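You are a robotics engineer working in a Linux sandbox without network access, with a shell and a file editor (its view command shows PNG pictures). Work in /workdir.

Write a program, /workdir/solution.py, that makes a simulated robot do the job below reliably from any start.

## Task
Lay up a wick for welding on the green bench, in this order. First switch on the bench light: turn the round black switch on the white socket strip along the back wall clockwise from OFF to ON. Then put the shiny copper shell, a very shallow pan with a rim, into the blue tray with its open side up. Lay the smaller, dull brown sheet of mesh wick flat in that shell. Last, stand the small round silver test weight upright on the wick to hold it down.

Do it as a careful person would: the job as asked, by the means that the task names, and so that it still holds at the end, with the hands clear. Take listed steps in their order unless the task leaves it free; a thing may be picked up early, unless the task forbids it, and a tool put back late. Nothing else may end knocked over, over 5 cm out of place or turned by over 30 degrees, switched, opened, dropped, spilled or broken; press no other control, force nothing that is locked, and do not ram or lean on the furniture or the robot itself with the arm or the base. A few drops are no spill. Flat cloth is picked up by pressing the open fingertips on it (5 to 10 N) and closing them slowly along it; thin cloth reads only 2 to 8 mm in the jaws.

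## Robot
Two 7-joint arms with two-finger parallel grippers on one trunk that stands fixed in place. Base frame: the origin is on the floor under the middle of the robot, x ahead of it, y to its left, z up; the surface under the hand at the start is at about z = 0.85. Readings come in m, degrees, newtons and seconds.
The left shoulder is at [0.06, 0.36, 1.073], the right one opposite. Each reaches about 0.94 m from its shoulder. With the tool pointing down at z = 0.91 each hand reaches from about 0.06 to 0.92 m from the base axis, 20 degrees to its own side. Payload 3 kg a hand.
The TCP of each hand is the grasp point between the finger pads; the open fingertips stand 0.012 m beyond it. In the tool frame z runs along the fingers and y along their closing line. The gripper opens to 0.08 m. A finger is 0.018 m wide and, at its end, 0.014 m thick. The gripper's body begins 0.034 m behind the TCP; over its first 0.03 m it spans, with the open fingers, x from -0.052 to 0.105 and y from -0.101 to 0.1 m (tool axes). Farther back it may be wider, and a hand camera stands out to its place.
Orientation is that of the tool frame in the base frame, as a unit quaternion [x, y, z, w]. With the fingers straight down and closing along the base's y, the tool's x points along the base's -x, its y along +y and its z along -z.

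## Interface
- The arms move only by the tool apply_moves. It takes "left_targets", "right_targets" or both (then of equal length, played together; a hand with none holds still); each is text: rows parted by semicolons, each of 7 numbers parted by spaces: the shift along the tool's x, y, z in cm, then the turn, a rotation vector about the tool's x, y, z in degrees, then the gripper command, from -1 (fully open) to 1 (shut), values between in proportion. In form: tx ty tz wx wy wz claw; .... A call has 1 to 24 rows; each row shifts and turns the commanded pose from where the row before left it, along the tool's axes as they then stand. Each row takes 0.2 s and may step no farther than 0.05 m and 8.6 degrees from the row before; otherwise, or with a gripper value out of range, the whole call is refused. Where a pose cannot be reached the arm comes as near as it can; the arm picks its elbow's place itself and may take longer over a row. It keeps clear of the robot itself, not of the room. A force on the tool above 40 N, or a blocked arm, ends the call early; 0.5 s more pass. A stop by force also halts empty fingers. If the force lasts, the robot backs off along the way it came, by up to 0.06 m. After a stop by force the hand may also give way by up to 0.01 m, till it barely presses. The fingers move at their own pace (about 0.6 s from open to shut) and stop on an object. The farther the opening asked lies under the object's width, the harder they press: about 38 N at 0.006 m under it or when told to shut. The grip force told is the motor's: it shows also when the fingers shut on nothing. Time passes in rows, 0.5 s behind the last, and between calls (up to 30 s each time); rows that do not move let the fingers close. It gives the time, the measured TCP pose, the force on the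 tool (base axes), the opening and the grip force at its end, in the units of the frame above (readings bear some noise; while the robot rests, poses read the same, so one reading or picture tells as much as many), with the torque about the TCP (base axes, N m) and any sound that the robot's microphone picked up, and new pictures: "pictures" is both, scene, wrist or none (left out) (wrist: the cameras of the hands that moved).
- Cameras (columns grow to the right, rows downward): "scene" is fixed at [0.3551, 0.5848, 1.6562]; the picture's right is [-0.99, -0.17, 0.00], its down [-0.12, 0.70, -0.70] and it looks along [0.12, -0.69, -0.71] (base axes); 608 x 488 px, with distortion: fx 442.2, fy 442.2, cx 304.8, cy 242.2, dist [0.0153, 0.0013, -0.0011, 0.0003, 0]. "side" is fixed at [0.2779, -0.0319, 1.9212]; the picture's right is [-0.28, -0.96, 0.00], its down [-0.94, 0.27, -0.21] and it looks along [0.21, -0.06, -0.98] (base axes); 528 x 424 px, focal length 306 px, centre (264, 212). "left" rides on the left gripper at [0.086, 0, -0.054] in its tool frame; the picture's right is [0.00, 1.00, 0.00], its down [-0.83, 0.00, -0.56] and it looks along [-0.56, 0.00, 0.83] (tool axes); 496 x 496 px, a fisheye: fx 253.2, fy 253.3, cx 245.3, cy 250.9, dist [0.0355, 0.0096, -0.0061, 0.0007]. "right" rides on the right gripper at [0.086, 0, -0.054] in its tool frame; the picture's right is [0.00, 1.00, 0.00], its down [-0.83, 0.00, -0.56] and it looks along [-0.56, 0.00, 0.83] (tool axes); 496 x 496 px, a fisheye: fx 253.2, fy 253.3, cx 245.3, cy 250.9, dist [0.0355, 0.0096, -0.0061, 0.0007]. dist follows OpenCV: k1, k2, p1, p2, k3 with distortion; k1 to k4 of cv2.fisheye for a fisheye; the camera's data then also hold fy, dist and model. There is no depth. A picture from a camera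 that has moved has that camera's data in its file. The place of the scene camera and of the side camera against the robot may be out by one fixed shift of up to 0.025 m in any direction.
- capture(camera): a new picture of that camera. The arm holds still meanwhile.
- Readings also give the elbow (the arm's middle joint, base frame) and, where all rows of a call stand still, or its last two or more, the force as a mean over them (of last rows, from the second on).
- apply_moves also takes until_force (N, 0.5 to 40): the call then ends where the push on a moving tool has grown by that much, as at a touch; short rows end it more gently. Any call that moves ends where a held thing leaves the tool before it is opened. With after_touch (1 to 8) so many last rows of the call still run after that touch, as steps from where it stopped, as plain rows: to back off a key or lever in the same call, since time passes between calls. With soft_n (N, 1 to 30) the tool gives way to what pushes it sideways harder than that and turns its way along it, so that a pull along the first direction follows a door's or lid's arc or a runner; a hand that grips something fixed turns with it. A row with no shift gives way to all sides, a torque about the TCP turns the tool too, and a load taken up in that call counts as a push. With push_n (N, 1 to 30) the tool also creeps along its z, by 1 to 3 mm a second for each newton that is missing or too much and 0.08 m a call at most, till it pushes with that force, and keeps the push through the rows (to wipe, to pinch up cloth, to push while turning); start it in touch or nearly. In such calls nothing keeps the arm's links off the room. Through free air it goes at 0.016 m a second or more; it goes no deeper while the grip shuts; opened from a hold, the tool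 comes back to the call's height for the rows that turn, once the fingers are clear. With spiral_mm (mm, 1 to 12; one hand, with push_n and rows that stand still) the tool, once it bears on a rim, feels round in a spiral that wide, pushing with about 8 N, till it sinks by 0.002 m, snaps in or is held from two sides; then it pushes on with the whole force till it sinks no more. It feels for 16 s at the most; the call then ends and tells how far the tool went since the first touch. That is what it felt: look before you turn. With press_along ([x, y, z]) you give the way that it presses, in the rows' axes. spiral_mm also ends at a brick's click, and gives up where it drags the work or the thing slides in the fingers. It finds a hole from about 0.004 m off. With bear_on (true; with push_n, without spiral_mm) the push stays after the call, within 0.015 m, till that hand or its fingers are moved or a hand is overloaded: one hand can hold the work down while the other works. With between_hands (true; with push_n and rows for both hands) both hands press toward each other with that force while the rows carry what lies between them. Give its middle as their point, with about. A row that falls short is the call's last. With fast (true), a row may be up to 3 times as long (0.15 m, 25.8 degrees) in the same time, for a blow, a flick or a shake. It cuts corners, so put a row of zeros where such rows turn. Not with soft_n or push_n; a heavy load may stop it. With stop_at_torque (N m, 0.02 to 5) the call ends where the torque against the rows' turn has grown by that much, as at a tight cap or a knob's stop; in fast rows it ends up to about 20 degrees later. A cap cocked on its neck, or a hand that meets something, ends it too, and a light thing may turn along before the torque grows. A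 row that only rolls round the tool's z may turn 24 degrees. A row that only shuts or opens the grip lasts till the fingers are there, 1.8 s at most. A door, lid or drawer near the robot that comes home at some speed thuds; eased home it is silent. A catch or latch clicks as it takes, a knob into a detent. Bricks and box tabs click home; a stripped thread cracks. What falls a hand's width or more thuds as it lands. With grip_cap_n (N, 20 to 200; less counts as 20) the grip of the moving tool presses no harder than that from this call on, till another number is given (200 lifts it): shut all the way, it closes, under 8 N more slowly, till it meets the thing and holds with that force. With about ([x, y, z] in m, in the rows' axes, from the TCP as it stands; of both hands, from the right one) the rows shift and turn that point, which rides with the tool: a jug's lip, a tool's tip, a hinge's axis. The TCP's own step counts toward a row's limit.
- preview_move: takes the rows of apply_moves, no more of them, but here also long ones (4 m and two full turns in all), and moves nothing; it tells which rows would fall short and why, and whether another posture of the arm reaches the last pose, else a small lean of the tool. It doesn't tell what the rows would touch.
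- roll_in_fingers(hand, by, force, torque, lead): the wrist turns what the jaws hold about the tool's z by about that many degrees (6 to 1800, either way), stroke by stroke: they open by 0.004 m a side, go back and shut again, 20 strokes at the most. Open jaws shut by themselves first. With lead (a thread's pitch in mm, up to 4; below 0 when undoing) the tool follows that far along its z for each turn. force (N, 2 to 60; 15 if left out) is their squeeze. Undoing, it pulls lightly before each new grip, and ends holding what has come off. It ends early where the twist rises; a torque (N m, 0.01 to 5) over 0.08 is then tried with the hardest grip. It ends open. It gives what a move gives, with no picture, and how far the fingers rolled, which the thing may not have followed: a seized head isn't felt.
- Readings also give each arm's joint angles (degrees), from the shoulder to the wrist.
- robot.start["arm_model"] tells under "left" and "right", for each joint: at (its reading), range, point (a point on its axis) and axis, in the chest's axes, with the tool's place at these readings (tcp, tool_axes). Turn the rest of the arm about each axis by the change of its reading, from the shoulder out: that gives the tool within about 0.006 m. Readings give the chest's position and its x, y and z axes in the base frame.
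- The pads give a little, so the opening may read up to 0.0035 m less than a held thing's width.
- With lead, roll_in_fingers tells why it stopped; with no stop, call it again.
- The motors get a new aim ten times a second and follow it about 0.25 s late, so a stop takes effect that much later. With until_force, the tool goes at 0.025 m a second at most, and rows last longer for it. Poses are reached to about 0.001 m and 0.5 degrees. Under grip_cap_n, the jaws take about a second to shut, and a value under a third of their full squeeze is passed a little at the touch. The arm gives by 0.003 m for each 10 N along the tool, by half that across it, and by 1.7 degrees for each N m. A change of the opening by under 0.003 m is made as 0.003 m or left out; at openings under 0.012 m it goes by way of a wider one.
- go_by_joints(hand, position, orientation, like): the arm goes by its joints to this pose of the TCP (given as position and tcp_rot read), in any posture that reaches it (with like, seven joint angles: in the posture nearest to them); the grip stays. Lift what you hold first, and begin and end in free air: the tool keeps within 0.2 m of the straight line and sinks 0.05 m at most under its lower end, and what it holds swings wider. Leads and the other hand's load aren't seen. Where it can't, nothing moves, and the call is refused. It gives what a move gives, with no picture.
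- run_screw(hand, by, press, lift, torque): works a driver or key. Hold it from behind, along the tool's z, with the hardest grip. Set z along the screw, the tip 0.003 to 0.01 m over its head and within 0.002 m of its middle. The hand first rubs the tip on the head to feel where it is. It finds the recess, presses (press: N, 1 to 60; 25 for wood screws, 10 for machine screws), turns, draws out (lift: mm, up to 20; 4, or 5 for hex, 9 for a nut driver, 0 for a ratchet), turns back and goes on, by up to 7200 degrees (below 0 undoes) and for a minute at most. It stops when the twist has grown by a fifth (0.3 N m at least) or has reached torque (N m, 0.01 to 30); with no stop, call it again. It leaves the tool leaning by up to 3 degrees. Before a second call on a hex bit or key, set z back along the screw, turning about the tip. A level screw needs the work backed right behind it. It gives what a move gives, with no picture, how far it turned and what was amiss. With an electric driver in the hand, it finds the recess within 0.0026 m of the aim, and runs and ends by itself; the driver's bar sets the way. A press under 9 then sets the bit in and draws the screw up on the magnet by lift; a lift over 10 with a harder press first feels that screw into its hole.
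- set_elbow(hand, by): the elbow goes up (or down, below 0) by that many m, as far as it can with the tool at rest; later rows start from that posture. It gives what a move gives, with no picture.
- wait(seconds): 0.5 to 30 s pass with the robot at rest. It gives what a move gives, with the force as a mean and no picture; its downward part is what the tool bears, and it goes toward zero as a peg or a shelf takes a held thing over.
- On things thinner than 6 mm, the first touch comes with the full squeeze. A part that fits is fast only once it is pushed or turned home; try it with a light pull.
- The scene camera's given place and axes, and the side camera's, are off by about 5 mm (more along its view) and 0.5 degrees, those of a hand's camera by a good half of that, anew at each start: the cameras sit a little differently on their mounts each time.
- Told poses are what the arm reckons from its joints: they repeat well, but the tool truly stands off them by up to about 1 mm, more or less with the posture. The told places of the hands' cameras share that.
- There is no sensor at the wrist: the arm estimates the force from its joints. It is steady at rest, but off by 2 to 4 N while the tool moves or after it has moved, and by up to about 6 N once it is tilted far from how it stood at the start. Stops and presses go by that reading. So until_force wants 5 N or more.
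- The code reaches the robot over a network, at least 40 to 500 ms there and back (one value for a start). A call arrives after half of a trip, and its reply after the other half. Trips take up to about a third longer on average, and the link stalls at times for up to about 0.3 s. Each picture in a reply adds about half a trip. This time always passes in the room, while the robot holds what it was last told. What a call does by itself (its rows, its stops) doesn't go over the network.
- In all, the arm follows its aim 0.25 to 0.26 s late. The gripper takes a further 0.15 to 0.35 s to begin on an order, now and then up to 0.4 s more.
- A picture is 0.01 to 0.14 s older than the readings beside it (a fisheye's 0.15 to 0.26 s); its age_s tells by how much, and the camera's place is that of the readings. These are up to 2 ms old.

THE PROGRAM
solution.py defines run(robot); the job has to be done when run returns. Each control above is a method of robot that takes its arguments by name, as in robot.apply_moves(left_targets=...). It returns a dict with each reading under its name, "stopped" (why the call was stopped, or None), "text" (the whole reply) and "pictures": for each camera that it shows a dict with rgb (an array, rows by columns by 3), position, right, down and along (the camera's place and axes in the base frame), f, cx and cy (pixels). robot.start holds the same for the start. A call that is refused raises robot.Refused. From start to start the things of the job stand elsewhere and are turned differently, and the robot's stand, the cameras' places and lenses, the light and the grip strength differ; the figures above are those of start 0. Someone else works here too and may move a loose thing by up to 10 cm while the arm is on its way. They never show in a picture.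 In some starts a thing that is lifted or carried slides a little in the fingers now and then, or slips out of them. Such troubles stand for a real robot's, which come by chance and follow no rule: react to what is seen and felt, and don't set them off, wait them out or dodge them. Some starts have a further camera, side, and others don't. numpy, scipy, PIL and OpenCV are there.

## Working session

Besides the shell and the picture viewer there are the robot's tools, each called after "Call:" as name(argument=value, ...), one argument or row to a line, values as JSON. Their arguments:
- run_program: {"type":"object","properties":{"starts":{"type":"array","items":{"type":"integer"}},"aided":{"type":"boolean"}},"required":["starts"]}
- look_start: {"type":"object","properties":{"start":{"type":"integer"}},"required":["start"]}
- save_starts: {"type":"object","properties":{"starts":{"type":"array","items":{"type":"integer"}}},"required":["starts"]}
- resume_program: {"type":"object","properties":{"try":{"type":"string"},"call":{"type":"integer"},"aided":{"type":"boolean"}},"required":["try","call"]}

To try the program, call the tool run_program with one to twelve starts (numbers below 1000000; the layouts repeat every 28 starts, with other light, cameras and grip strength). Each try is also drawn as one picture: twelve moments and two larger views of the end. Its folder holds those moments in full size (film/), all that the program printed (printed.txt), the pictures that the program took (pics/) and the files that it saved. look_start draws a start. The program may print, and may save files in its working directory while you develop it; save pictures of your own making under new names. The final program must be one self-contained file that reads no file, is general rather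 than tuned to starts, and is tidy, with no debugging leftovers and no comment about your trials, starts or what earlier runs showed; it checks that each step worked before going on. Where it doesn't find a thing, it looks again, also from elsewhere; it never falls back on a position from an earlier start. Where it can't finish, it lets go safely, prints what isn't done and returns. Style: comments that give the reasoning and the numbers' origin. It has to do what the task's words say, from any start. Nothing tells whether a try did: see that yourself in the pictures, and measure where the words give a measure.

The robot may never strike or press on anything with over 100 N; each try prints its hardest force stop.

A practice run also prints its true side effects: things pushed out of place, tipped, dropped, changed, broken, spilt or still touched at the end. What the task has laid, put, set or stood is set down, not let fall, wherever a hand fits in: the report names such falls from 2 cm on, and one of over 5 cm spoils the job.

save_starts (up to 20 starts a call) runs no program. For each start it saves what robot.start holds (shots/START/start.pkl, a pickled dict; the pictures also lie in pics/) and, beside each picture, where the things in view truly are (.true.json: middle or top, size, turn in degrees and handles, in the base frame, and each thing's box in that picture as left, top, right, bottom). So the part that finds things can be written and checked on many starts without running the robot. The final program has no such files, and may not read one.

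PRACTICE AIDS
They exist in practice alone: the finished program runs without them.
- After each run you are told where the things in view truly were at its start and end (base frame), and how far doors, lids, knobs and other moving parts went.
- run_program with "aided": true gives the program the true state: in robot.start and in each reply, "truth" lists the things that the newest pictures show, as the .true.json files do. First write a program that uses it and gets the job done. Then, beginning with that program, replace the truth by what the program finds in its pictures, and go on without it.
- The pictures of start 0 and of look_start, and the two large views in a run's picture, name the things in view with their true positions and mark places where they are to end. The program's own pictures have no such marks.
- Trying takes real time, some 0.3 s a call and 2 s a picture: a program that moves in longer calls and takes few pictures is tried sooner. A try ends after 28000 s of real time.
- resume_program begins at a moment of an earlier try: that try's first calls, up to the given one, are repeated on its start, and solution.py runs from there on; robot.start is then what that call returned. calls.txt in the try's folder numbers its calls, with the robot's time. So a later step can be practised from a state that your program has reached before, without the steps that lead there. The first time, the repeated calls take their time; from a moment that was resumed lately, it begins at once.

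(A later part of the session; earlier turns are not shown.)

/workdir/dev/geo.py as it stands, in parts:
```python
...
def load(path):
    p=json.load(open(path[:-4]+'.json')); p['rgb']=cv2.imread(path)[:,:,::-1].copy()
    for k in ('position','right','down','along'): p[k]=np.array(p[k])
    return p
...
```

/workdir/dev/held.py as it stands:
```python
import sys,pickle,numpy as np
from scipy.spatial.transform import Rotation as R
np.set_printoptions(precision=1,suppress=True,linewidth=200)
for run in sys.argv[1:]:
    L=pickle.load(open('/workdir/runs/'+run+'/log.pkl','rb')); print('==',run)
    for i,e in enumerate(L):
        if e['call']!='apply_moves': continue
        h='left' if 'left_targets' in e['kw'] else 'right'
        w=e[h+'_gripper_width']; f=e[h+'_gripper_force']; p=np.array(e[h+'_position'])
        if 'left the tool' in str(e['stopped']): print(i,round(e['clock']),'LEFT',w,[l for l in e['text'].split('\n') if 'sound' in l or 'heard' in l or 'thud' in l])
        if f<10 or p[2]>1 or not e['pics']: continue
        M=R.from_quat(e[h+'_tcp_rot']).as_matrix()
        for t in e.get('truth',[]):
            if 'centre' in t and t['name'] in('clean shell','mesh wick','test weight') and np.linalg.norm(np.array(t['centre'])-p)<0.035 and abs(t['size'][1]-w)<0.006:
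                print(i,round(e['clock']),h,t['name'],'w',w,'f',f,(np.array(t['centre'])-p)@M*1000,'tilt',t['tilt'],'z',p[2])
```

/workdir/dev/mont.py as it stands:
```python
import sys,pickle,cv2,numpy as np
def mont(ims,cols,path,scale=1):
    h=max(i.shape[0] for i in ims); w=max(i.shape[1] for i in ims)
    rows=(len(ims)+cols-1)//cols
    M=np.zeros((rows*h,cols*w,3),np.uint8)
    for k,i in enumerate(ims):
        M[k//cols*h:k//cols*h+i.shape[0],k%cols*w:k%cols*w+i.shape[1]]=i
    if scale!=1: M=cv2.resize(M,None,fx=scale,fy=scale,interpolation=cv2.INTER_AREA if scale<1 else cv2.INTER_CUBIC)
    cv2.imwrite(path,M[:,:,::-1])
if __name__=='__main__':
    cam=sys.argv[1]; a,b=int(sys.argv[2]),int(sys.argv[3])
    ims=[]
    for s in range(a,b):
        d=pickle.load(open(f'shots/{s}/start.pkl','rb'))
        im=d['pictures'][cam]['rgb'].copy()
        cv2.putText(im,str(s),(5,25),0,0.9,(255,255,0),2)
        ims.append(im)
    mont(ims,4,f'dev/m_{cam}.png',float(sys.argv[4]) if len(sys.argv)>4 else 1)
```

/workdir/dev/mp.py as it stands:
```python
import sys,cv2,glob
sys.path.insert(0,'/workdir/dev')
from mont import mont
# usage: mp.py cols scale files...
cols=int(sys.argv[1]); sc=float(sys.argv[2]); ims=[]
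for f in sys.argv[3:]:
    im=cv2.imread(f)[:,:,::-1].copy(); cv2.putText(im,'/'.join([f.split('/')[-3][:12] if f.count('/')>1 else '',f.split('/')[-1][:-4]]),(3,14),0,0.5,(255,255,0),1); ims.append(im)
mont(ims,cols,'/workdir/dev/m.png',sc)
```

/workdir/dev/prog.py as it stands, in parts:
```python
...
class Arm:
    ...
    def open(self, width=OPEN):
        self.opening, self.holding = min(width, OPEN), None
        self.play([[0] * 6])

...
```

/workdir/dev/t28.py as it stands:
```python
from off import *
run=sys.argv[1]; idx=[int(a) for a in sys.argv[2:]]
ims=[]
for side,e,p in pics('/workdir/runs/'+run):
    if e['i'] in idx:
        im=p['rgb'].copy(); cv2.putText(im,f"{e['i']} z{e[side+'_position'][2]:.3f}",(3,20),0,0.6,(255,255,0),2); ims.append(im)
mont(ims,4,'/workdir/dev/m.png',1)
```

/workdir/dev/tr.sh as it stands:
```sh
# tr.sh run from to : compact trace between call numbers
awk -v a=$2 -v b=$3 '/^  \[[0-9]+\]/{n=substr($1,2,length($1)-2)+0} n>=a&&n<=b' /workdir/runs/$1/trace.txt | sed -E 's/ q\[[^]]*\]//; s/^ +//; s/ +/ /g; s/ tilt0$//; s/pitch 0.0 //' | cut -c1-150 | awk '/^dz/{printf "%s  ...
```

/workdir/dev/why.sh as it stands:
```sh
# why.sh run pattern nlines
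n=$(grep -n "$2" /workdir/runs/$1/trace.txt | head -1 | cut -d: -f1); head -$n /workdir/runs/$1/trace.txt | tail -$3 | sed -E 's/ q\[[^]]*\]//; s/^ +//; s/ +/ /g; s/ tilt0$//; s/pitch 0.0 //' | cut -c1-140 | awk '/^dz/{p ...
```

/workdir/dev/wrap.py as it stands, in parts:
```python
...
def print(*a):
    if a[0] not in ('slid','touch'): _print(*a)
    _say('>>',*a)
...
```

Call:
run_program(
  starts=[1,4,13,16,6,9],
  aided=true,
)

```text
start 1: the program ran to its end; ended at 420 s after 290 calls; force stops 8, the hardest at 40 N; side effects: none; picture: runs/016_start1/film.png
truly, at the start (base frame, m): wick bench light switch middle [0.929, -0.02, 1.05], turned to 0.0 degrees (shut 0.0, open 90.0); clean shell middle [0.302, -0.047, 0.852], turned -10.0 degrees; wick tray top [0.457, -0.005, 0.854], turned 95.0 degrees; mesh wick middle [0.315, -0.151, 0.851], turned -42.0 degrees; test weight middle [0.257, 0.145, 0.872], turned -120.0 degrees; spot welder ram middle [0.635, -0.45, 1.049], slid to -0.0 (shut 0.0, open 0.04); spot welder lever middle [0.673, -0.501, 1.172], turned to -0.0 degrees (shut 0.0, open 75.0); spot welder power switch middle [0.548, -0.22, 0.91], turned to 0.0 degrees (shut 0.0, open 90.0); mesh roll middle [0.76, 0.12, 1.6], turned -91.0 degrees; wick tray middle [0.457, -0.005, 0.864], turned 95.0 degrees
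truly, at the end (base frame, m): wick bench light switch middle [0.929, -0.02, 1.05], turned to 0.0 degrees (shut 0.0, open 90.0); clean shell middle [0.302, -0.047, 0.852], turned -10.0 degrees; wick tray top [0.457, -0.005, 0.854], turned 95.0 degrees; mesh wick middle [0.307, -0.204, 0.851], turned -39.0 degrees; test weight middle [0.257, 0.145, 0.872], turned -120.0 degrees; spot welder power switch middle [0.548, -0.22, 0.91], turned to 0.0 degrees (shut 0.0, open 90.0); wick tray middle [0.457, -0.005, 0.864], turned 95.0 degrees; spot welder ram middle [0.635, -0.45, 1.049], slid to -0.0 (shut 0.0, open 0.04); spot welder lever middle [0.673, -0.501, 1.172], turned to -0.0 degrees (shut 0.0, open 75.0); wick bench shells drawer middle [0.437, 0.024, 0.638], slid to 0.0 (shut 0.0, open 0.384)
truly, parts that move: wick bench light switch turns from 0 (shut) to 90 (open) degrees: 0 at the start, 0 to 0 on the way, 0 at the end; spot welder ram slides from 0 (shut) to 40 (open) mm: -0 at the start, -0 to -0 on the way, -0 at the end; spot welder lever turns from 0 (shut) to 75 (open) degrees: -0 at the start, -0 to -0 on the way, -0 at the end; spot welder power switch turns from 0 (shut) to 90 (open) degrees: 0 at the start, 0 to 0 on the way, 0 at the end; wick bench shells drawer slides from 0 (shut) to 384 (open) mm: 0 at the start, 0 to 0 on the way, 0 at the end

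start 4: the program ran to its end; ended at 463 s after 292 calls; force stops 10, the hardest at 40 N; side effects: none; picture: runs/016_start4/film.png
truly, at the start (base frame, m): wick bench light switch middle [0.929, 0.03, 1.05], turned to 0.0 degrees (shut 0.0, open 90.0); clean shell middle [0.427, -0.253, 0.852], turned 73.0 degrees; wick tray top [0.501, 0.073, 0.854], turned -65.0 degrees; mesh wick middle [0.28, 0.131, 0.851], turned -72.0 degrees; test weight middle [0.473, 0.249, 0.872], turned 20.0 degrees; spot welder lever middle [0.674, -0.451, 1.172], turned to -0.0 degrees (shut 0.0, open 75.0); spot welder ram middle [0.635, -0.4, 1.049], slid to -0.0 (shut 0.0, open 0.04); spot welder power switch middle [0.548, -0.17, 0.91], turned to 0.0 degrees (shut 0.0, open 90.0); mesh roll middle [0.76, -0.041, 1.6], turned -87.0 degrees; wick tray middle [0.501, 0.073, 0.864], turned -65.0 degrees; mesh roll middle [0.76, 0.066, 1.6], turned -90.0 degrees
truly, at the end (base frame, m): wick bench light switch middle [0.929, 0.03, 1.05], turned to 0.0 degrees (shut 0.0, open 90.0); clean shell middle [0.427, -0.253, 0.852], turned 73.0 degrees; wick tray top [0.501, 0.073, 0.854], turned -65.0 degrees; mesh wick middle [0.282, 0.128, 0.851], turned -73.0 degrees; test weight middle [0.473, 0.249, 0.872], turned 20.0 degrees; wick tray middle [0.501, 0.073, 0.864], turned -65.0 degrees; spot welder power switch middle [0.548, -0.17, 0.91], turned to 0.0 degrees (shut 0.0, open 90.0)
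truly, parts that move: wick bench light switch turns from 0 (shut) to 90 (open) degrees: 0 at the start, 0 to 0 on the way, 0 at the end; spot welder lever turns from 0 (shut) to 75 (open) degrees: -0 at the start, -0 to -0 on the way, -0 at the end; spot welder ram slides from 0 (shut) to 40 (open) mm: -0 at the start, -0 to -0 on the way, -0 at the end; spot welder power switch turns from 0 (shut) to 90 (open) degrees: 0 at the start, 0 to 0 on the way, 0 at the end

start 13: the program ran to its end; ended at 421 s after 290 calls; force stops 13, the hardest at 40 N; side effects: none; picture: runs/016_start13/film.png
truly, at the start (base frame, m): wick bench light switch middle [0.929, -0.07, 1.05], turned to 0.0 degrees (shut 0.0, open 90.0); clean shell middle [0.431, -0.046, 0.852], turned -173.0 degrees; wick tray top [0.489, 0.166, 0.854], turned 89.0 degrees; mesh wick middle [0.409, -0.184, 0.851], turned -103.0 degrees; test weight middle [0.497, 0.023, 0.872], turned 18.0 degrees; spot welder power switch middle [0.548, -0.27, 0.91], turned to 0.0 degrees (shut 0.0, open 90.0); spot welder ram middle [0.635, -0.5, 1.049], slid to -0.0 (shut 0.0, open 0.04); spot welder lever middle [0.674, -0.551, 1.172], turned to -0.0 degrees (shut 0.0, open 75.0); wick tray middle [0.489, 0.166, 0.864], turned 89.0 degrees; powder can middle [0.764, -0.249, 1.574], turned -88.0 degrees
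truly, at the end (base frame, m): wick bench light switch middle [0.929, -0.07, 1.05], turned to 0.0 degrees (shut 0.0, open 90.0); clean shell middle [0.431, -0.046, 0.852], turned -173.0 degrees; wick tray top [0.489, 0.166, 0.854], turned 89.0 degrees; mesh wick middle [0.41, -0.183, 0.847], turned -101.0 degrees; test weight middle [0.497, 0.023, 0.872], turned 18.0 degrees; spot welder power switch middle [0.548, -0.27, 0.91], turned to 0.0 degrees (shut 0.0, open 90.0); wick tray middle [0.489, 0.166, 0.864], turned 89.0 degrees; spot welder ram middle [0.635, -0.5, 1.049], slid to -0.0 (shut 0.0, open 0.04); contact thermometer middle [0.375, 0.714, 0.862], turned 70.0 degrees
truly, parts that move: wick bench light switch turns from 0 (shut) to 90 (open) degrees: 0 at the start, 0 to 0 on the way, 0 at the end; spot welder power switch turns from 0 (shut) to 90 (open) degrees: 0 at the start, 0 to 0 on the way, 0 at the end; spot welder ram slides from 0 (shut) to 40 (open) mm: -0 at the start, -0 to -0 on the way, -0 at the end; spot welder lever turns from 0 (shut) to 75 (open) degrees: -0 at the start, -0 to -0 on the way, -0 at the end

start 16: the program ran to its end; ended at 418 s after 291 calls; force stops 11, the hardest at 40 N; side effects: none; picture: runs/016_start16/film.png
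truly, at the start (base frame, m): wick bench light switch middle [0.929, -0.02, 1.05], turned to 0.0 degrees (shut 0.0, open 90.0); clean shell middle [0.434, -0.219, 0.852], turned -64.0 degrees; wick tray top [0.44, 0.011, 0.854], turned 108.0 degrees; mesh wick middle [0.271, 0.063, 0.851], turned 60.0 degrees; test weight middle [0.321, 0.2, 0.872], turned 84.0 degrees; spot welder ram middle [0.635, -0.45, 1.049], slid to -0.0 (shut 0.0, open 0.04); spot welder lever middle [0.674, -0.501, 1.172], turned to -0.0 degrees (shut 0.0, open 75.0); spot welder power switch middle [0.548, -0.22, 0.91], turned to 0.0 degrees (shut 0.0, open 90.0); wick tray middle [0.44, 0.011, 0.864], turned 108.0 degrees; powder can middle [0.764, -0.199, 1.574], turned -88.0 degrees
truly, at the end (base frame, m): wick bench light switch middle [0.929, -0.02, 1.05], turned to 0.0 degrees (shut 0.0, open 90.0); clean shell middle [0.434, -0.219, 0.852], turned -64.0 degrees; wick tray top [0.44, 0.011, 0.854], turned 108.0 degrees; mesh wick middle [0.268, 0.057, 0.851], turned 59.0 degrees; test weight middle [0.321, 0.2, 0.872], turned 84.0 degrees; wick tray middle [0.44, 0.011, 0.864], turned 108.0 degrees; wick bench shells drawer middle [0.437, 0.024, 0.638], slid to 0.0 (shut 0.0, open 0.384); spot welder power switch middle [0.548, -0.22, 0.91], turned to 0.0 degrees (shut 0.0, open 90.0)
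truly, parts that move: wick bench light switch turns from 0 (shut) to 90 (open) degrees: 0 at the start, 0 to 0 on the way, 0 at the end; spot welder ram slides from 0 (shut) to 40 (open) mm: -0 at the start, -0 to -0 on the way, -0 at the end; spot welder lever turns from 0 (shut) to 75 (open) degrees: -0 at the start, -0 to -0 on the way, -0 at the end; spot welder power switch turns from 0 (shut) to 90 (open) degrees: 0 at the start, 0 to 0 on the way, 0 at the end; wick bench shells drawer slides from 0 (shut) to 384 (open) mm: 0 at the start, 0 to 0 on the way, 0 at the end

start 6: the program ran to its end; ended at 420 s after 290 calls; force stops 19, the hardest at 40 N; side effects: none; picture: runs/016_start6/film.png
truly, at the start (base frame, m): wick bench light switch middle [0.929, -0.07, 1.05], turned to 0.0 degrees (shut 0.0, open 90.0); clean shell middle [0.413, -0.42, 0.852], turned -160.0 degrees; wick tray top [0.509, 0.025, 0.854], turned 2.0 degrees; mesh wick middle [0.424, -0.189, 0.851], turned -129.0 degrees; test weight middle [0.339, 0.199, 0.872], turned -168.0 degrees; spot welder power switch middle [0.548, -0.27, 0.91], turned to 0.0 degrees (shut 0.0, open 90.0); spot welder ram middle [0.635, -0.5, 1.049], slid to -0.0 (shut 0.0, open 0.04); spot welder lever middle [0.674, -0.551, 1.172], turned to -0.0 degrees (shut 0.0, open 75.0); wick tray middle [0.509, 0.025, 0.864], turned 2.0 degrees; mesh roll middle [0.76, -0.034, 1.6], turned -90.0 degrees
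truly, at the end (base frame, m): wick bench light switch middle [0.929, -0.07, 1.05], turned to 0.0 degrees (shut 0.0, open 90.0); clean shell middle [0.413, -0.42, 0.852], turned -160.0 degrees; wick tray top [0.509, 0.025, 0.854], turned 2.0 degrees; mesh wick middle [0.433, -0.197, 0.851], turned -131.0 degrees; test weight middle [0.339, 0.199, 0.872], turned -168.0 degrees; spot welder power switch middle [0.548, -0.27, 0.91], turned to 0.0 degrees (shut 0.0, open 90.0); wick tray middle [0.509, 0.025, 0.864], turned 2.0 degrees; wick bench shells drawer middle [0.437, -0.026, 0.638], slid to 0.0 (shut 0.0, open 0.384); spot welder ram middle [0.635, -0.5, 1.049], slid to -0.0 (shut 0.0, open 0.04); contact thermometer middle [0.375, 0.714, 0.862], turned 70.0 degrees
truly, parts that move: wick bench light switch turns from 0 (shut) to 90 (open) degrees: 0 at the start, 0 to 0 on the way, 0 at the end; spot welder power switch turns from 0 (shut) to 90 (open) degrees: 0 at the start, 0 to 0 on the way, 0 at the end; spot welder ram slides from 0 (shut) to 40 (open) mm: -0 at the start, -0 to -0 on the way, -0 at the end; spot welder lever turns from 0 (shut) to 75 (open) degrees: -0 at the start, -0 to -0 on the way, -0 at the end; wick bench shells drawer slides from 0 (shut) to 384 (open) mm: 0 at the start, 0 to 0 on the way, 0 at the end

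start 9: the program ran to its end; ended at 471 s after 290 calls; force stops 12, the hardest at 40 N; side effects: none; picture: runs/016_start9/film.png
truly, at the start (base frame, m): wick bench light switch middle [0.929, -0.02, 1.05], turned to 0.0 degrees (shut 0.0, open 90.0); clean shell middle [0.402, -0.258, 0.852], turned 33.0 degrees; wick tray top [0.493, 0.143, 0.854], turned -71.0 degrees; mesh wick middle [0.343, -0.062, 0.851], turned -24.0 degrees; test weight middle [0.272, 0.122, 0.872], turned 145.0 degrees; spot welder ram middle [0.635, -0.45, 1.049], slid to -0.0 (shut 0.0, open 0.04); spot welder lever middle [0.674, -0.501, 1.172], turned to -0.0 degrees (shut 0.0, open 75.0); spot welder power switch middle [0.548, -0.22, 0.91], turned to 0.0 degrees (shut 0.0, open 90.0); mesh roll middle [0.759, 0.12, 1.6], turned -91.0 degrees; wick tray middle [0.493, 0.143, 0.864], turned -71.0 degrees
truly, at the end (base frame, m): wick bench light switch middle [0.929, -0.02, 1.05], turned to 0.0 degrees (shut 0.0, open 90.0); clean shell middle [0.402, -0.258, 0.852], turned 33.0 degrees; wick tray top [0.493, 0.143, 0.854], turned -71.0 degrees; mesh wick middle [0.337, -0.06, 0.851], turned -22.0 degrees; test weight middle [0.272, 0.122, 0.872], turned 145.0 degrees; wick tray middle [0.493, 0.143, 0.864], turned -71.0 degrees; spot welder power switch middle [0.548, -0.22, 0.91], turned to 0.0 degrees (shut 0.0, open 90.0); spot welder ram middle [0.635, -0.45, 1.049], slid to -0.0 (shut 0.0, open 0.04); spot welder lever middle [0.674, -0.501, 1.172], turned to -0.0 degrees (shut 0.0, open 75.0)
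truly, parts that move: wick bench light switch turns from 0 (shut) to 90 (open) degrees: 0 at the start, 0 to 0 on the way, 0 at the end; spot welder ram slides from 0 (shut) to 40 (open) mm: -0 at the start, -0 to -0 on the way, -0 at the end; spot welder lever turns from 0 (shut) to 75 (open) degrees: -0 at the start, -0 to -0 on the way, -0 at the end; spot welder power switch turns from 0 (shut) to 90 (open) degrees: 0 at the start, 0 to 0 on the way, 0 at the end
```

```bash
cd /workdir; grep -h RES runs/016_*/trace.txt | sort -s -k2,2 | cut -c5-
```

```text
A 55.1/55.1/18/0.0 55.1/55.1/17/0.0 55.1/55.1/17/0.0 55.1/55.1/18/0.0 55.1/55.1/18/0.1 55.1/55.1/18/0.1
A 55.0/55.0/22/-0.1 55.0/55.0/22/0.0 55.0/55.0/22/0.0 55.0/55.0/22/0.0 43.7/43.7/0/0.0 43.9/43.9/0/-0.1
A 45.4/45.6/0/1.0 55.2/55.2/17/0.1 55.2/55.2/18/-0.1 55.2/55.2/19/0.0 55.2/55.2/17/0.0 55.2/55.2/19/0.0
A 55.1/55.1/19/0.0 55.1/55.1/17/0.0 55.1/55.1/16/0.0 55.1/55.1/16/0.0 55.1/55.1/16/0.0 55.1/55.1/17/0.0
A 55.1/55.1/20/0.0 54.9/54.9/20/0.0 55.1/55.1/18/0.0 55.1/55.1/18/0.0 55.1/55.1/18/0.0 55.1/55.1/17/0.0
A 54.9/54.9/20/0.0 55.2/55.2/19/0.0 54.9/54.9/20/0.1 54.9/54.9/20/0.0 54.9/54.9/20/0.0 54.9/54.9/21/0.0
B 55.1/55.1/17/-0.1 55.1/55.1/17/0.1 64.1/52.0/0/0.1STOP 67.1/52.0/0/0.1STOP 55.1/55.1/18/-0.2 55.1/55.1/17/-0.3
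B 55.9/55.0/1/0.1STOP 69.1/55.0/0/0.0STOP 55.0/55.0/22/-0.2 57.8/51.8/0/0.2STOP 60.5/51.6/0/0.0STOP 52.3/52.3/0/0.1STOP
B 63.6/53.5/0/0.0STOP 55.2/55.2/18/0.0 55.2/55.2/19/0.0 61.0/52.1/0/0.0STOP 55.0/55.0/19/-0.2 54.7/55.2/36/0.0STOP
B 55.1/55.1/18/0.1 64.2/52.3/0/-0.2STOP 57.8/52.0/0/0.0STOP 58.2/52.3/0/0.0STOP 55.1/55.1/17/-0.1 55.1/55.1/16/-0.3
B 60.6/51.5/0/0.2STOP 55.1/55.1/19/-0.2 55.1/55.1/18/0.0 64.0/54.1/0/-0.1STOP 61.0/52.1/0/0.0STOP 64.4/54.3/0/-0.1STOP
B 55.7/55.2/3/-0.1STOP 54.9/54.9/20/0.0 65.8/54.0/0/0.0STOP 65.8/54.0/0/0.0STOP 58.0/52.4/0/0.0STOP 58.0/51.5/0/-0.1STOP
C 51.7/51.7/0/1.1 55.1/55.1/18/0.0 55.1/55.1/17/0.0 55.1/55.1/18/0.0 55.1/55.1/17/0.0 55.1/55.1/17/0.0
C 55.0/55.0/22/0.1 55.0/55.0/22/0.0 55.0/55.0/22/0.1 51.8/51.8/0/0.0 51.6/51.6/0/-0.1 52.3/52.3/0/-0.1
C 55.2/55.2/18/-0.1 55.2/55.2/18/-0.2 55.2/55.2/18/0.0 55.2/55.2/18/0.0 55.2/55.2/18/0.0 55.2/55.2/18/-0.1
C 55.1/55.1/17/0.0 55.1/55.1/18/0.0 55.1/55.1/16/0.0 55.1/55.1/16/0.0 51.7/51.7/0/1.2 55.1/55.1/18/0.1
C 55.1/55.1/18/0.0 55.1/55.1/20/0.1 55.1/55.1/18/0.0 55.1/55.1/18/0.0 50.5/50.5/0/1.0STOP 55.1/55.1/19/0.1
C 55.2/55.2/20/0.0 54.9/54.9/20/0.0 55.2/55.2/20/0.0 54.9/54.9/20/0.0 55.2/55.2/20/0.0 54.9/54.9/20/0.0
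D 55.1/55.1/18/-0.2 55.1/55.1/17/0.0 55.1/55.1/19/-0.1 55.1/55.1/18/-0.1 61.1/52.6/0/0.3STOP 55.1/55.1/17/-0.2
D 55.0/55.0/22/0.0 55.0/55.0/21/-0.3 55.0/55.0/21/0.0 51.6/51.8/0/0.2STOP 52.3/52.3/0/-0.1 51.6/51.6/0/0.0
D 65.0/52.1/0/-0.1STOP 55.2/55.2/18/0.0 55.7/55.2/3/-0.1STOP 55.2/55.2/18/0.0 55.2/55.2/18/-0.3 55.0/55.0/20/-0.2
D 55.1/55.1/17/-0.1 55.8/55.1/2/0.0STOP 55.1/55.1/16/0.0 55.1/55.1/17/0.3 52.4/52.5/0/1.1STOP 55.1/55.1/16/0.0
D 58.0/52.2/0/0.0STOP 55.1/55.1/18/0.0 55.1/55.1/19/-0.1 61.0/52.4/0/-0.1STOP 55.1/55.1/20/0.0 55.1/55.1/19/-0.1
D 55.2/55.2/19/0.0 54.9/54.9/20/0.0 55.2/55.2/18/0.0 54.9/54.9/20/0.0 54.9/54.9/20/0.0 55.4/51.5/0/1.2STOP
E 55.1/55.1/17/-0.1 55.1/55.1/17/0.3 55.1/55.1/17/-0.4 55.1/55.1/17/0.0 55.1/55.1/17/0.0 55.1/55.1/17/-0.3
E 64.1/52.1/0/-0.1STOP 67.9/52.1/0/-0.5STOP 55.0/55.0/22/-0.1 69.1/52.1/0/-0.1STOP 61.2/52.1/0/0.0STOP 52.3/52.6/0/-0.1
E 65.3/52.1/0/0.1STOP 55.2/55.2/18/0.0 55.2/55.2/18/0.1 61.2/52.1/0/-0.1STOP 55.2/55.2/18/-0.1 55.2/55.2/17/-0.2
E 55.1/55.1/16/0.3 55.1/55.1/19/0.1 67.0/53.6/0/0.3STOP 55.1/55.1/17/-0.1 60.8/53.7/0/0.0STOP 55.1/55.1/18/-0.1
E 58.3/53.4/0/0.0STOP 64.2/54.1/0/0.1STOP 64.0/54.0/0/0.1STOP 67.4/52.4/0/0.0STOP 60.8/52.2/0/0.2STOP 55.9/55.1/2/0.1STOP
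E 60.8/51.8/0/-0.1STOP 66.1/51.8/0/0.0STOP 66.1/54.0/0/0.0STOP 66.1/54.0/0/0.0STOP 54.9/54.9/20/0.0 61.3/53.5/0/-0.2STOP
F 57.1/54.2/0/0.0STOP 55.1/55.1/17/0.0 67.1/54.1/0/0.1STOP 64.0/54.0/0/0.0STOP 55.1/55.1/17/0.0 64.1/54.1/0/0.1STOP
F 55.7/55.7/2/0.0 63.6/54.7/0/0.0STOP 55.7/55.7/4/0.0 54.7/54.7/0/-0.2 54.0/54.0/0/-0.1STOP 57.1/54.0/0/0.0STOP
F 61.0/54.0/0/0.5STOP 58.1/54.0/0/0.0STOP 67.2/54.0/0/0.1STOP 67.0/55.0/0/0.1STOP 55.2/55.2/18/-0.2 64.1/54.7/0/0.0STOP
F 64.0/54.1/0/0.0STOP 64.0/54.0/0/0.0STOP 55.1/55.1/19/-0.2 64.1/54.1/0/0.0STOP 55.1/55.1/18/0.0 55.1/55.1/18/-0.1
F 55.7/55.1/4/0.0STOP 64.0/54.1/0/-0.1STOP 58.0/54.9/0/0.0STOP 61.4/54.3/0/-0.3STOP 64.2/54.3/0/0.1STOP 55.1/55.1/18/0.0
F 54.9/54.9/20/-0.2 55.2/54.9/20/0.0 54.9/54.9/20/-0.1 54.9/54.9/20/0.1 54.9/54.9/20/-0.1 54.9/54.9/20/0.0
G 55.1/55.1/17/0.0 55.1/55.1/18/0.0 55.1/55.1/17/0.0 55.1/55.1/17/0.0 55.1/55.1/17/0.0 55.1/55.1/18/0.0
G 55.7/55.7/4/0.0 53.8/53.8/0/0.9STOP 55.7/55.7/4/0.0 53.8/53.8/0/0.0 54.0/54.0/0/-0.1 54.0/54.0/0/-0.1
G 55.2/55.2/17/0.0 55.2/55.2/18/-0.1 55.2/55.2/17/0.0 55.2/55.2/17/0.0 55.2/55.2/17/0.0 55.2/55.2/17/0.0
G 55.1/55.1/18/0.1 55.1/55.1/19/0.0 55.1/55.1/18/0.1 55.1/55.1/18/0.2 55.1/55.1/18/0.0 55.1/55.1/18/0.0
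G 55.1/55.1/19/0.2 55.1/55.1/18/0.0 55.1/55.1/18/0.0 55.1/55.1/18/0.0 50.3/54.3/0/0.9STOP 55.1/55.1/19/0.0
G 54.9/54.9/20/0.0 54.9/54.9/20/0.0 54.9/54.9/20/0.1 54.9/54.9/20/0.0 54.9/54.9/20/0.1 54.9/50.4/20/0.2
```

```bash
cd /workdir && cat > dev/t30.py <<'E'
import pickle,glob,sys,numpy as np
from scipy.spatial.transform import Rotation as R
np.set_printoptions(precision=2,suppress=True)
rows=[]
for run in sorted(glob.glob('/workdir/runs/016_*')):
    L=pickle.load(open(run+'/log.pkl','rb')); n=0; zs=None
    for i,e in enumerate(L):
        w=e['known'].get('mesh wick')
        if w and w['centre'][2]!=zs: zs=w['centre'][2]; print(run[-7:],i,n,'wick z',zs)
        if e['call']=='apply_moves' and 'grip_cap_n' in e['kw']:
            h='left' if 'left_targets' in e['kw'] else 'right'; m='ABCDEFG'[n%7]; n+=1
            b=L[i-1]; M=R.from_quat(b[h+'_tcp_rot']).as_matrix()
            if m in 'ACG' and zs>0.85:
                rows.append((run[-2:],m,b[h+'_position'][2],np.degrees(M[2,1]),np.degrees(M[2,0]),b[h+'_ft_force'][2],(np.array(b[h+'_moment'])@M)[0],e[h+'_gripper_width']))
for r in sorted(set(r[0] for r in rows)):
    a=np.array([x[2:] for x in rows if x[0]==r]); ok=a[:,5]>0.0545
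    print(r,'ok mean',a[ok].mean(0)*[1000,1,1,1,1,1000],'sd',a[ok].std(0)*[1000,1,1,1,1,1000])
    for x in a[~ok]: print('    bad',x*[1000,1,1,1,1,1000])
E
python3 dev/t30.py
```

```text
_start1 0 0 wick z 0.851
_start1 11 1 wick z 0.857
_start1 12 1 wick z 0.851
_start1 18 2 wick z 0.855
_start1 19 2 wick z 0.851
_start1 32 4 wick z 0.856
_start1 33 4 wick z 0.851
_start1 38 5 wick z 0.855
_start1 39 5 wick z 0.851
_start1 52 7 wick z 0.857
_start1 53 7 wick z 0.852
_start1 54 7 wick z 0.851
_start1 58 8 wick z 0.857
_start1 59 8 wick z 0.852
_start1 60 8 wick z 0.851
_start1 65 9 wick z 0.855
_start1 66 9 wick z 0.851
_start1 72 10 wick z 0.857
_start1 73 10 wick z 0.852
_start1 74 10 wick z 0.851
_start1 79 11 wick z 0.856
_start1 80 11 wick z 0.851
_start1 85 12 wick z 0.854
_start1 86 12 wick z 0.851
_start1 93 13 wick z 0.855
_start1 94 13 wick z 0.851
_start1 99 14 wick z 0.857
_start1 100 14 wick z 0.852
_start1 101 14 wick z 0.851
_start1 105 15 wick z 0.857
_start1 106 15 wick z 0.852
_start1 107 15 wick z 0.851
_start1 119 17 wick z 0.857
_start1 120 17 wick z 0.852
_start1 121 17 wick z 0.851
_start1 126 18 wick z 0.856
_start1 127 18 wick z 0.851
_start1 133 19 wick z 0.855
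_start1 134 19 wick z 0.851
_start1 146 21 wick z 0.857
_start1 147 21 wick z 0.852
_start1 148 21 wick z 0.851
_start1 153 22 wick z 0.857
_start1 154 22 wick z 0.852
_start1 155 22 wick z 0.851
_start1 166 24 wick z 0.857
_start1 167 24 wick z 0.852
_start1 168 24 wick z 0.851
_start1 174 25 wick z 0.856
_start1 175 25 wick z 0.851
_start1 180 26 wick z 0.855
_start1 181 26 wick z 0.851
_start1 194 28 wick z 0.857
_start1 195 28 wick z 0.852
_start1 196 28 wick z 0.851
_start1 200 29 wick z 0.857
_start1 201 29 wick z 0.851
_start1 207 30 wick z 0.855
_start1 208 30 wick z 0.851
_start1 214 31 wick z 0.857
_start1 215 31 wick z 0.852
_start1 216 31 wick z 0.851
_start1 227 33 wick z 0.854
_start1 228 33 wick z 0.851
_start1 235 34 wick z 0.855
_start1 236 34 wick z 0.851
_start1 241 35 wick z 0.857
_start1 242 35 wick z 0.852
_start1 243 35 wick z 0.851
_start1 247 36 wick z 0.857
_start1 248 36 wick z 0.852
_start1 249 36 wick z 0.851
_start1 255 37 wick z 0.855
_start1 256 37 wick z 0.851
_start1 261 38 wick z 0.857
_start1 262 38 wick z 0.852
_start1 263 38 wick z 0.851
_start1 268 39 wick z 0.856
_start1 269 39 wick z 0.851
_start1 275 40 wick z 0.855
_start1 276 40 wick z 0.851
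_start1 288 42 wick z 0.856
_start1 289 42 wick z 0.852
_start1 290 42 wick z 0.851
start13 0 0 wick z 0.851
start13 11 1 wick z 0.857
start13 12 1 wick z 0.852
start13 13 1 wick z 0.851
start13 18 2 wick z 0.857
start13 19 2 wick z 0.852
start13 20 2 wick z 0.851
start13 24 3 wick z 0.856
start13 25 3 wick z 0.852
start13 26 3 wick z 0.851
start13 32 4 wick z 0.856
start13 33 4 wick z 0.851
start13 45 6 wick z 0.855
start13 46 6 wick z 0.851
start13 52 7 wick z 0.856
start13 53 7 wick z 0.852
start13 54 7 wick z 0.851
start13 58 8 wick z 0.856
start13 59 8 wick z 0.852
start13 60 8 wick z 0.851
start13 65 9 wick z 0.856
start13 66 9 wick z 0.852
start13 67 9 wick z 0.851
start13 72 10 wick z 0.856
start13 73 10 wick z 0.852
start13 74 10 wick z 0.851
start13 79 11 wick z 0.856
start13 80 11 wick z 0.851
start13 105 15 wick z 0.856
start13 106 15 wick z 0.852
start13 107 15 wick z 0.851
start13 113 16 wick z 0.855
start13 114 16 wick z 0.851
start13 119 17 wick z 0.857
start13 120 17 wick z 0.851
start13 126 18 wick z 0.856
start13 127 18 wick z 0.851
start13 133 19 wick z 0.855
start13 134 19 wick z 0.851
start13 140 20 wick z 0.855
start13 141 20 wick z 0.851
start13 146 21 wick z 0.857
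start13 147 21 wick z 0.852
start13 148 21 wick z 0.851
start13 153 22 wick z 0.857
start13 154 22 wick z 0.852
start13 155 22 wick z 0.851
start13 160 23 wick z 0.847
start16 0 0 wick z 0.851
start16 24 3 wick z 0.857
start16 25 3 wick z 0.852
start16 26 3 wick z 0.851
start16 52 7 wick z 0.857
start16 53 7 wick z 0.852
start16 54 7 wick z 0.851
start16 58 8 wick z 0.857
start16 59 8 wick z 0.851
start16 65 9 wick z 0.855
start16 66 9 wick z 0.851
start16 72 10 wick z 0.857
start16 73 10 wick z 0.851
start16 79 11 wick z 0.856
start16 80 11 wick z 0.851
start16 85 12 wick z 0.856
start16 86 12 wick z 0.851
start16 99 14 wick z 0.857
start16 100 14 wick z 0.852
start16 101 14 wick z 0.851
start16 105 15 wick z 0.857
start16 106 15 wick z 0.852
start16 107 15 wick z 0.851
start16 113 16 wick z 0.855
start16 114 16 wick z 0.851
start16 119 17 wick z 0.857
start16 120 17 wick z 0.852
start16 121 17 wick z 0.851
start16 126 18 wick z 0.857
start16 127 18 wick z 0.852
start16 128 18 wick z 0.851
start16 133 19 wick z 0.855
start16 134 19 wick z 0.851
start16 146 21 wick z 0.857
start16 147 21 wick z 0.852
start16 148 21 wick z 0.851
start16 153 22 wick z 0.856
start16 154 22 wick z 0.851
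start16 166 24 wick z 0.857
start16 167 24 wick z 0.852
start16 168 24 wick z 0.851
start16 174 25 wick z 0.856
start16 175 25 wick z 0.851
start16 194 28 wick z 0.857
start16 195 28 wick z 0.852
start16 196 28 wick z 0.851
start16 200 29 wick z 0.857
start16 201 29 wick z 0.852
start16 202 29 wick z 0.851
start16 207 30 wick z 0.856
start16 208 30 wick z 0.851
start16 214 31 wick z 0.857
start16 215 31 wick z 0.852
start16 216 31 wick z 0.851
start16 221 32 wick z 0.856
start16 222 32 wick z 0.851
start16 227 33 wick z 0.854
start16 228 33 wick z 0.851
start16 235 34 wick z 0.855
start16 236 34 wick z 0.851
start16 241 35 wick z 0.857
start16 242 35 wick z 0.852
start16 243 35 wick z 0.851
start16 247 36 wick z 0.857
start16 248 36 wick z 0.852
start16 249 36 wick z 0.851
start16 255 37 wick z 0.857
start16 256 37 wick z 0.852
start16 257 37 wick z 0.851
start16 261 38 wick z 0.856
start16 262 38 wick z 0.852
start16 263 38 wick z 0.851
start16 268 39 wick z 0.856
start16 269 39 wick z 0.851
start16 275 40 wick z 0.855
start16 276 40 wick z 0.851
start16 289 42 wick z 0.857
start16 290 42 wick z 0.852
start16 291 42 wick z 0.851
_start4 0 0 wick z 0.851
_start4 11 1 wick z 0.857
_start4 12 1 wick z 0.852
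_start4 13 1 wick z 0.851
_start4 18 2 wick z 0.855
_start4 19 2 wick z 0.851
_start4 24 3 wick z 0.857
_start4 25 3 wick z 0.852
_start4 26 3 wick z 0.851
_start4 32 4 wick z 0.856
_start4 33 4 wick z 0.851
_start4 38 5 wick z 0.854
_start4 39 5 wick z 0.851
_start4 52 7 wick z 0.857
_start4 53 7 wick z 0.852
_start4 54 7 wick z 0.851
_start4 58 8 wick z 0.857
_start4 59 8 wick z 0.852
_start4 60 8 wick z 0.851
_start4 72 10 wick z 0.856
_start4 73 10 wick z 0.852
_start4 74 10 wick z 0.851
_start4 79 11 wick z 0.856
_start4 80 11 wick z 0.852
_start4 81 11 wick z 0.851
_start4 85 12 wick z 0.855
_start4 86 12 wick z 0.851
_start4 99 14 wick z 0.857
_start4 100 14 wick z 0.852
_start4 101 14 wick z 0.851
_start4 105 15 wick z 0.857
_start4 106 15 wick z 0.852
_start4 107 15 wick z 0.851
_start4 119 17 wick z 0.856
_start4 120 17 wick z 0.851
_start4 126 18 wick z 0.856
_start4 127 18 wick z 0.851
_start4 141 20 wick z 0.855
_start4 142 20 wick z 0.851
_start4 147 21 wick z 0.856
_start4 148 21 wick z 0.852
_start4 149 21 wick z 0.851
_start4 154 22 wick z 0.857
_start4 155 22 wick z 0.852
_start4 156 22 wick z 0.851
_start4 168 24 wick z 0.857
_start4 169 24 wick z 0.852
_start4 170 24 wick z 0.851
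_start4 176 25 wick z 0.856
_start4 177 25 wick z 0.851
_start4 182 26 wick z 0.854
_start4 183 26 wick z 0.851
_start4 196 28 wick z 0.857
_start4 197 28 wick z 0.851
_start4 202 29 wick z 0.857
_start4 203 29 wick z 0.852
_start4 204 29 wick z 0.851
_start4 209 30 wick z 0.855
_start4 210 30 wick z 0.851
_start4 237 34 wick z 0.855
_start4 238 34 wick z 0.851
_start4 243 35 wick z 0.856
_start4 244 35 wick z 0.852
_start4 245 35 wick z 0.851
_start4 249 36 wick z 0.857
_start4 250 36 wick z 0.851
_start4 257 37 wick z 0.856
_start4 258 37 wick z 0.851
_start4 263 38 wick z 0.857
_start4 264 38 wick z 0.851
_start4 270 39 wick z 0.856
_start4 271 39 wick z 0.851
_start4 277 40 wick z 0.854
_start4 278 40 wick z 0.851
_start4 284 41 wick z 0.855
_start4 285 41 wick z 0.851
_start4 290 42 wick z 0.857
_start4 291 42 wick z 0.852
_start4 292 42 wick z 0.851
_start6 0 0 wick z 0.851
_start6 11 1 wick z 0.856
_start6 12 1 wick z 0.852
_start6 13 1 wick z 0.851
_start6 24 3 wick z 0.856
_start6 25 3 wick z 0.851
_start6 45 6 wick z 0.857
_start6 46 6 wick z 0.852
_start6 47 6 wick z 0.851
_start6 52 7 wick z 0.857
_start6 53 7 wick z 0.852
_start6 54 7 wick z 0.851
_start6 58 8 wick z 0.857
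_start6 59 8 wick z 0.852
_start6 60 8 wick z 0.851
_start6 65 9 wick z 0.855
_start6 66 9 wick z 0.851
_start6 72 10 wick z 0.857
_start6 73 10 wick z 0.851
_start6 79 11 wick z 0.856
_start6 80 11 wick z 0.851
_start6 99 14 wick z 0.857
_start6 100 14 wick z 0.852
_start6 101 14 wick z 0.851
_start6 105 15 wick z 0.857
_start6 106 15 wick z 0.852
_start6 107 15 wick z 0.851
_start6 113 16 wick z 0.855
_start6 114 16 wick z 0.851
_start6 119 17 wick z 0.857
_start6 120 17 wick z 0.851
_start6 126 18 wick z 0.856
_start6 127 18 wick z 0.851
_start6 146 21 wick z 0.857
_start6 147 21 wick z 0.852
_start6 148 21 wick z 0.851
_start6 153 22 wick z 0.857
_start6 154 22 wick z 0.852
_start6 155 22 wick z 0.851
_start6 166 24 wick z 0.857
_start6 167 24 wick z 0.852
_start6 168 24 wick z 0.851
_start6 194 28 wick z 0.857
_start6 195 28 wick z 0.852
_start6 196 28 wick z 0.851
_start6 200 29 wick z 0.857
_start6 201 29 wick z 0.852
_start6 202 29 wick z 0.851
_start6 221 32 wick z 0.856
_start6 222 32 wick z 0.851
_start6 247 36 wick z 0.857
_start6 248 36 wick z 0.852
_start6 249 36 wick z 0.851
_start6 261 38 wick z 0.857
_start6 262 38 wick z 0.852
_start6 263 38 wick z 0.851
_start6 268 39 wick z 0.856
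_start6 269 39 wick z 0.852
_start6 270 39 wick z 0.851
_start6 275 40 wick z 0.857
_start6 276 40 wick z 0.852
_start6 277 40 wick z 0.851
_start6 282 41 wick z 0.855
_start6 283 41 wick z 0.851
_start6 288 42 wick z 0.856
_start6 289 42 wick z 0.852
_start6 290 42 wick z 0.851
_start9 0 0 wick z 0.851
_start9 11 1 wick z 0.857
_start9 12 1 wick z 0.852
_start9 13 1 wick z 0.851
_start9 18 2 wick z 0.857
_start9 19 2 wick z 0.852
_start9 20 2 wick z 0.851
_start9 24 3 wick z 0.857
_start9 25 3 wick z 0.852
_start9 26 3 wick z 0.851
_start9 32 4 wick z 0.856
_start9 33 4 wick z 0.851
_start9 45 6 wick z 0.855
_start9 46 6 wick z 0.851
_start9 52 7 wick z 0.857
_start9 53 7 wick z 0.851
_start9 58 8 wick z 0.857
_start9 59 8 wick z 0.852
_start9 60 8 wick z 0.851
_start9 65 9 wick z 0.855
_start9 66 9 wick z 0.851
_start9 72 10 wick z 0.857
_start9 73 10 wick z 0.852
_start9 74 10 wick z 0.851
_start9 79 11 wick z 0.856
_start9 80 11 wick z 0.851
_start9 93 13 wick z 0.855
_start9 94 13 wick z 0.851
_start9 99 14 wick z 0.857
_start9 100 14 wick z 0.852
_start9 101 14 wick z 0.851
_start9 105 15 wick z 0.857
_start9 106 15 wick z 0.852
_start9 107 15 wick z 0.851
_start9 119 17 wick z 0.857
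_start9 120 17 wick z 0.852
_start9 121 17 wick z 0.851
_start9 126 18 wick z 0.856
_start9 127 18 wick z 0.851
_start9 140 20 wick z 0.855
_start9 141 20 wick z 0.851
_start9 146 21 wick z 0.856
_start9 147 21 wick z 0.851
_start9 153 22 wick z 0.857
_start9 154 22 wick z 0.852
_start9 155 22 wick z 0.851
_start9 166 24 wick z 0.856
_start9 167 24 wick z 0.851
_start9 174 25 wick z 0.856
_start9 175 25 wick z 0.851
_start9 187 27 wick z 0.855
_start9 188 27 wick z 0.851
_start9 194 28 wick z 0.857
_start9 195 28 wick z 0.852
_start9 196 28 wick z 0.851
_start9 200 29 wick z 0.857
_start9 201 29 wick z 0.852
_start9 202 29 wick z 0.851
_start9 214 31 wick z 0.857
_start9 215 31 wick z 0.852
_start9 216 31 wick z 0.851
_start9 221 32 wick z 0.856
_start9 222 32 wick z 0.851
_start9 227 33 wick z 0.856
_start9 228 33 wick z 0.851
_start9 235 34 wick z 0.855
_start9 236 34 wick z 0.851
_start9 241 35 wick z 0.857
_start9 242 35 wick z 0.852
_start9 243 35 wick z 0.851
_start9 247 36 wick z 0.857
_start9 248 36 wick z 0.852
_start9 249 36 wick z 0.851
_start9 261 38 wick z 0.857
_start9 262 38 wick z 0.852
_start9 263 38 wick z 0.851
_start9 282 41 wick z 0.855
_start9 283 41 wick z 0.851
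13 ok mean [862.41   0.     0.08   1.49   0.17  55.16] sd [0.12 0.09 0.18 0.78 0.09 0.29]
    bad [862.6   -0.16  -0.02   1.3   -0.09  53.8 ]
16 ok mean [862.34  -0.01  -0.04   0.65  -0.16  55.2 ] sd [0.12 0.05 0.11 0.93 0.11 0.  ]
    bad [862.7    0.26  -0.02   0.3   -0.11  45.4 ]
t1 ok mean [862.32   0.01  -0.01   0.69   0.11  55.1 ] sd [0.12 0.07 0.08 0.74 0.09 0.  ]
    bad [862.5    0.22   0.08   0.4   -0.22  51.7 ]
t4 ok mean [862.12   0.03  -0.02   0.63   0.03  55.1 ] sd [0.12 0.06 0.17 0.99 0.1  0.  ]
    bad [862.1    0.16  -0.03  -1.1   -0.08  51.7 ]
t6 ok mean [862.35   0.02   0.05   0.46  -0.09  55.09] sd [0.13 0.04 0.08 0.76 0.12 0.05]
    bad [862.4    0.05   0.1   -0.8   -0.03  50.5 ]
    bad [862.6   -0.25  -0.26   0.4   -0.2   50.3 ]
t9 ok mean [862.11  -0.01  -0.     0.03  -0.03  54.97] sd [0.1  0.05 0.16 0.67 0.1  0.12]
```

```bash
cd /workdir && sh dev/tr.sh 015_start13 130 192 | grep "left the\|>>" | cut -c1-120; python3 dev/held.py 015_start3 015_start11 015_start13 | cut -c1-120; echo; sh dev/why.sh 015_start15 "no way there" 9; echo; sh dev/why.sh 015_start16 "lying in the jaws" 16 | grep -v "^\[" ; echo; sh dev/why.sh 015_start16 "got between" 24 | grep -v "^\["
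```

```text
[131] 202 apply r [0.3508 0.0983 0.8995] F[0 0 2] w0.0439 stopped in row 17 (right hand): the held thing left the tool; 
>> With the wick: the wick slipped out of the fingers
[152] 232 apply l [0.364 0.1444 0.9004] F[-1 1 0] w0.0439 stopped in row 9 (left hand): the held thing left the tool; th
>> With the wick: the wick slipped out of the fingers
[171] 258 apply l [0.328 0.1455 0.9005] F[ 0 3 -1] w0.0439 stopped in row 5 (left hand): the held thing left the tool; t
>> With the wick: the wick slipped out of the fingers
[191] 283 apply l [0.3269 0.1475 0.8865] F[1 3 0] w0.0439 stopped in row 2 (left hand): the held thing left the tool; th
== 015_start3
45 89 left clean shell w 0.0691 f 17.0 [ 0.6  0.1 10.4] tilt 1 z 0.9014
66 124 LEFT 0.0457 []
== 015_start11
56 117 left clean shell w 0.069 f 17.2 [ 0.8  0.5 11. ] tilt 1 z 0.902
79 160 left mesh wick w 0.0552 f 18.2 [-0.3  0.1 11.5] tilt 0 z 0.9005
80 161 LEFT 0.0506 []
97 187 LEFT 0.017 []
116 215 left test weight w 0.0296 f 40.8 [-1.1  0.2 -2. ] tilt 1 z 0.911
== 015_start13
43 74 LEFT 0.0581 []
89 138 right clean shell w 0.0691 f 22.0 [ 1.5  0.4 10.4] tilt 1 z 0.8994
131 202 LEFT 0.0439 []
152 232 LEFT 0.0439 []
171 258 LEFT 0.0439 []
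191 283 LEFT 0.0439 []

[34] 64 apply l [ 0.2758 -0.1542 0.9621] F[1 0 1] w0.0800
[35] 65 apply l [ 0.2751 -0.1526 0.9026] F[ 0 -1 1] w0.0800
[36] 66 apply l [ 0.275 -0.1527 0.9025] F[ 0 -1 1] w0.0800
fit shell air0 [1. 1. 0.95 0.95] err [-0.4 1.6] z0.0 y0.1
find shell 0.91 [ 0.3136 -0.2444 0.85 ] 103.1 err [-0.4 1.6] z0.0 y0.1
[37] 67 apply l [ 0.2757 -0.1539 0.9615] F[ 0 -1 -1] w0.0800
[38] 68 apply l [ 0.2753 -0.1533 1.1006] F[ 1 -1 -2] w0.0800
[39] 69 go_by r [ 0.36 -0.3998 1.2199] F[ 1 -2 1] w0.0800
>> With the shell: the left arm can't get there: it found no way there; nothing moved

find wick 0.94 [0.2707 0.0643 0.85 ] 59.9 err [-0.3 1.3] z0.0 y-0.1
fit wick air0 [1. 1. 1. 1.] err [-0.4 1.2] z0.0 y-0.0
find wick 0.90 [0.2706 0.0642 0.85 ] 60.0 err [-0.4 1.2] z0.0 y-0.0
fit wick air1 [0.2 0. 0.5 0.5] pitch -1.9 err [-1. 3.] z-0.1 y-0.1
>> With the wick: the wick isn't lying in the jaws as it should

find weight 0.72 [0.3204 0.2002 0.85 ] 0.0 err [-0.6 0.2] z0.0 y-84.0
find weight 0.73 [0.3204 0.2012 0.85 ] 0.0 err [-0.6 1.2] z0.0 y-84.0
find weight 0.40
find weight 0.72 [0.3204 0.2002 0.85 ] 0.0 err [-0.6 0.2] z0.0 y-84.0
find weight 0.72 [0.3204 0.2002 0.85 ] 0.0 err [-0.6 0.2] z0.0 y-84.0
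find weight 0.74 [0.3204 0.2012 0.85 ] 0.0 err [-0.6 1.2] z0.0 y-84.0
find weight 0.39
find weight 0.72 [0.3204 0.2002 0.85 ] 0.0 err [-0.6 0.2] z0.0 y-84.0
>> With the weight: the weight couldn't be got between the fingers
```

```bash
cd /workdir/dev && a=$(sh why.sh 015_start16 "lying in the jaws" 16 | grep -B1 "air1" | grep -o "^\[[0-9]*" | tr -d '['); b=$(grep -B1 "find weight 0.40" ../runs/015_start16/trace.txt | grep -o "^  \[[0-9]*" | tr -d '[ ' | head -1); echo $a $b; python3 t28.py 015_start16 $a $b $((b-2)) $((b-3)) 130; cp m.png m1.png; python3 t28.py 015_start3 $(seq 66 76); python3 mp.py 1 1 m1.png m.png
```

```text
65 147
```

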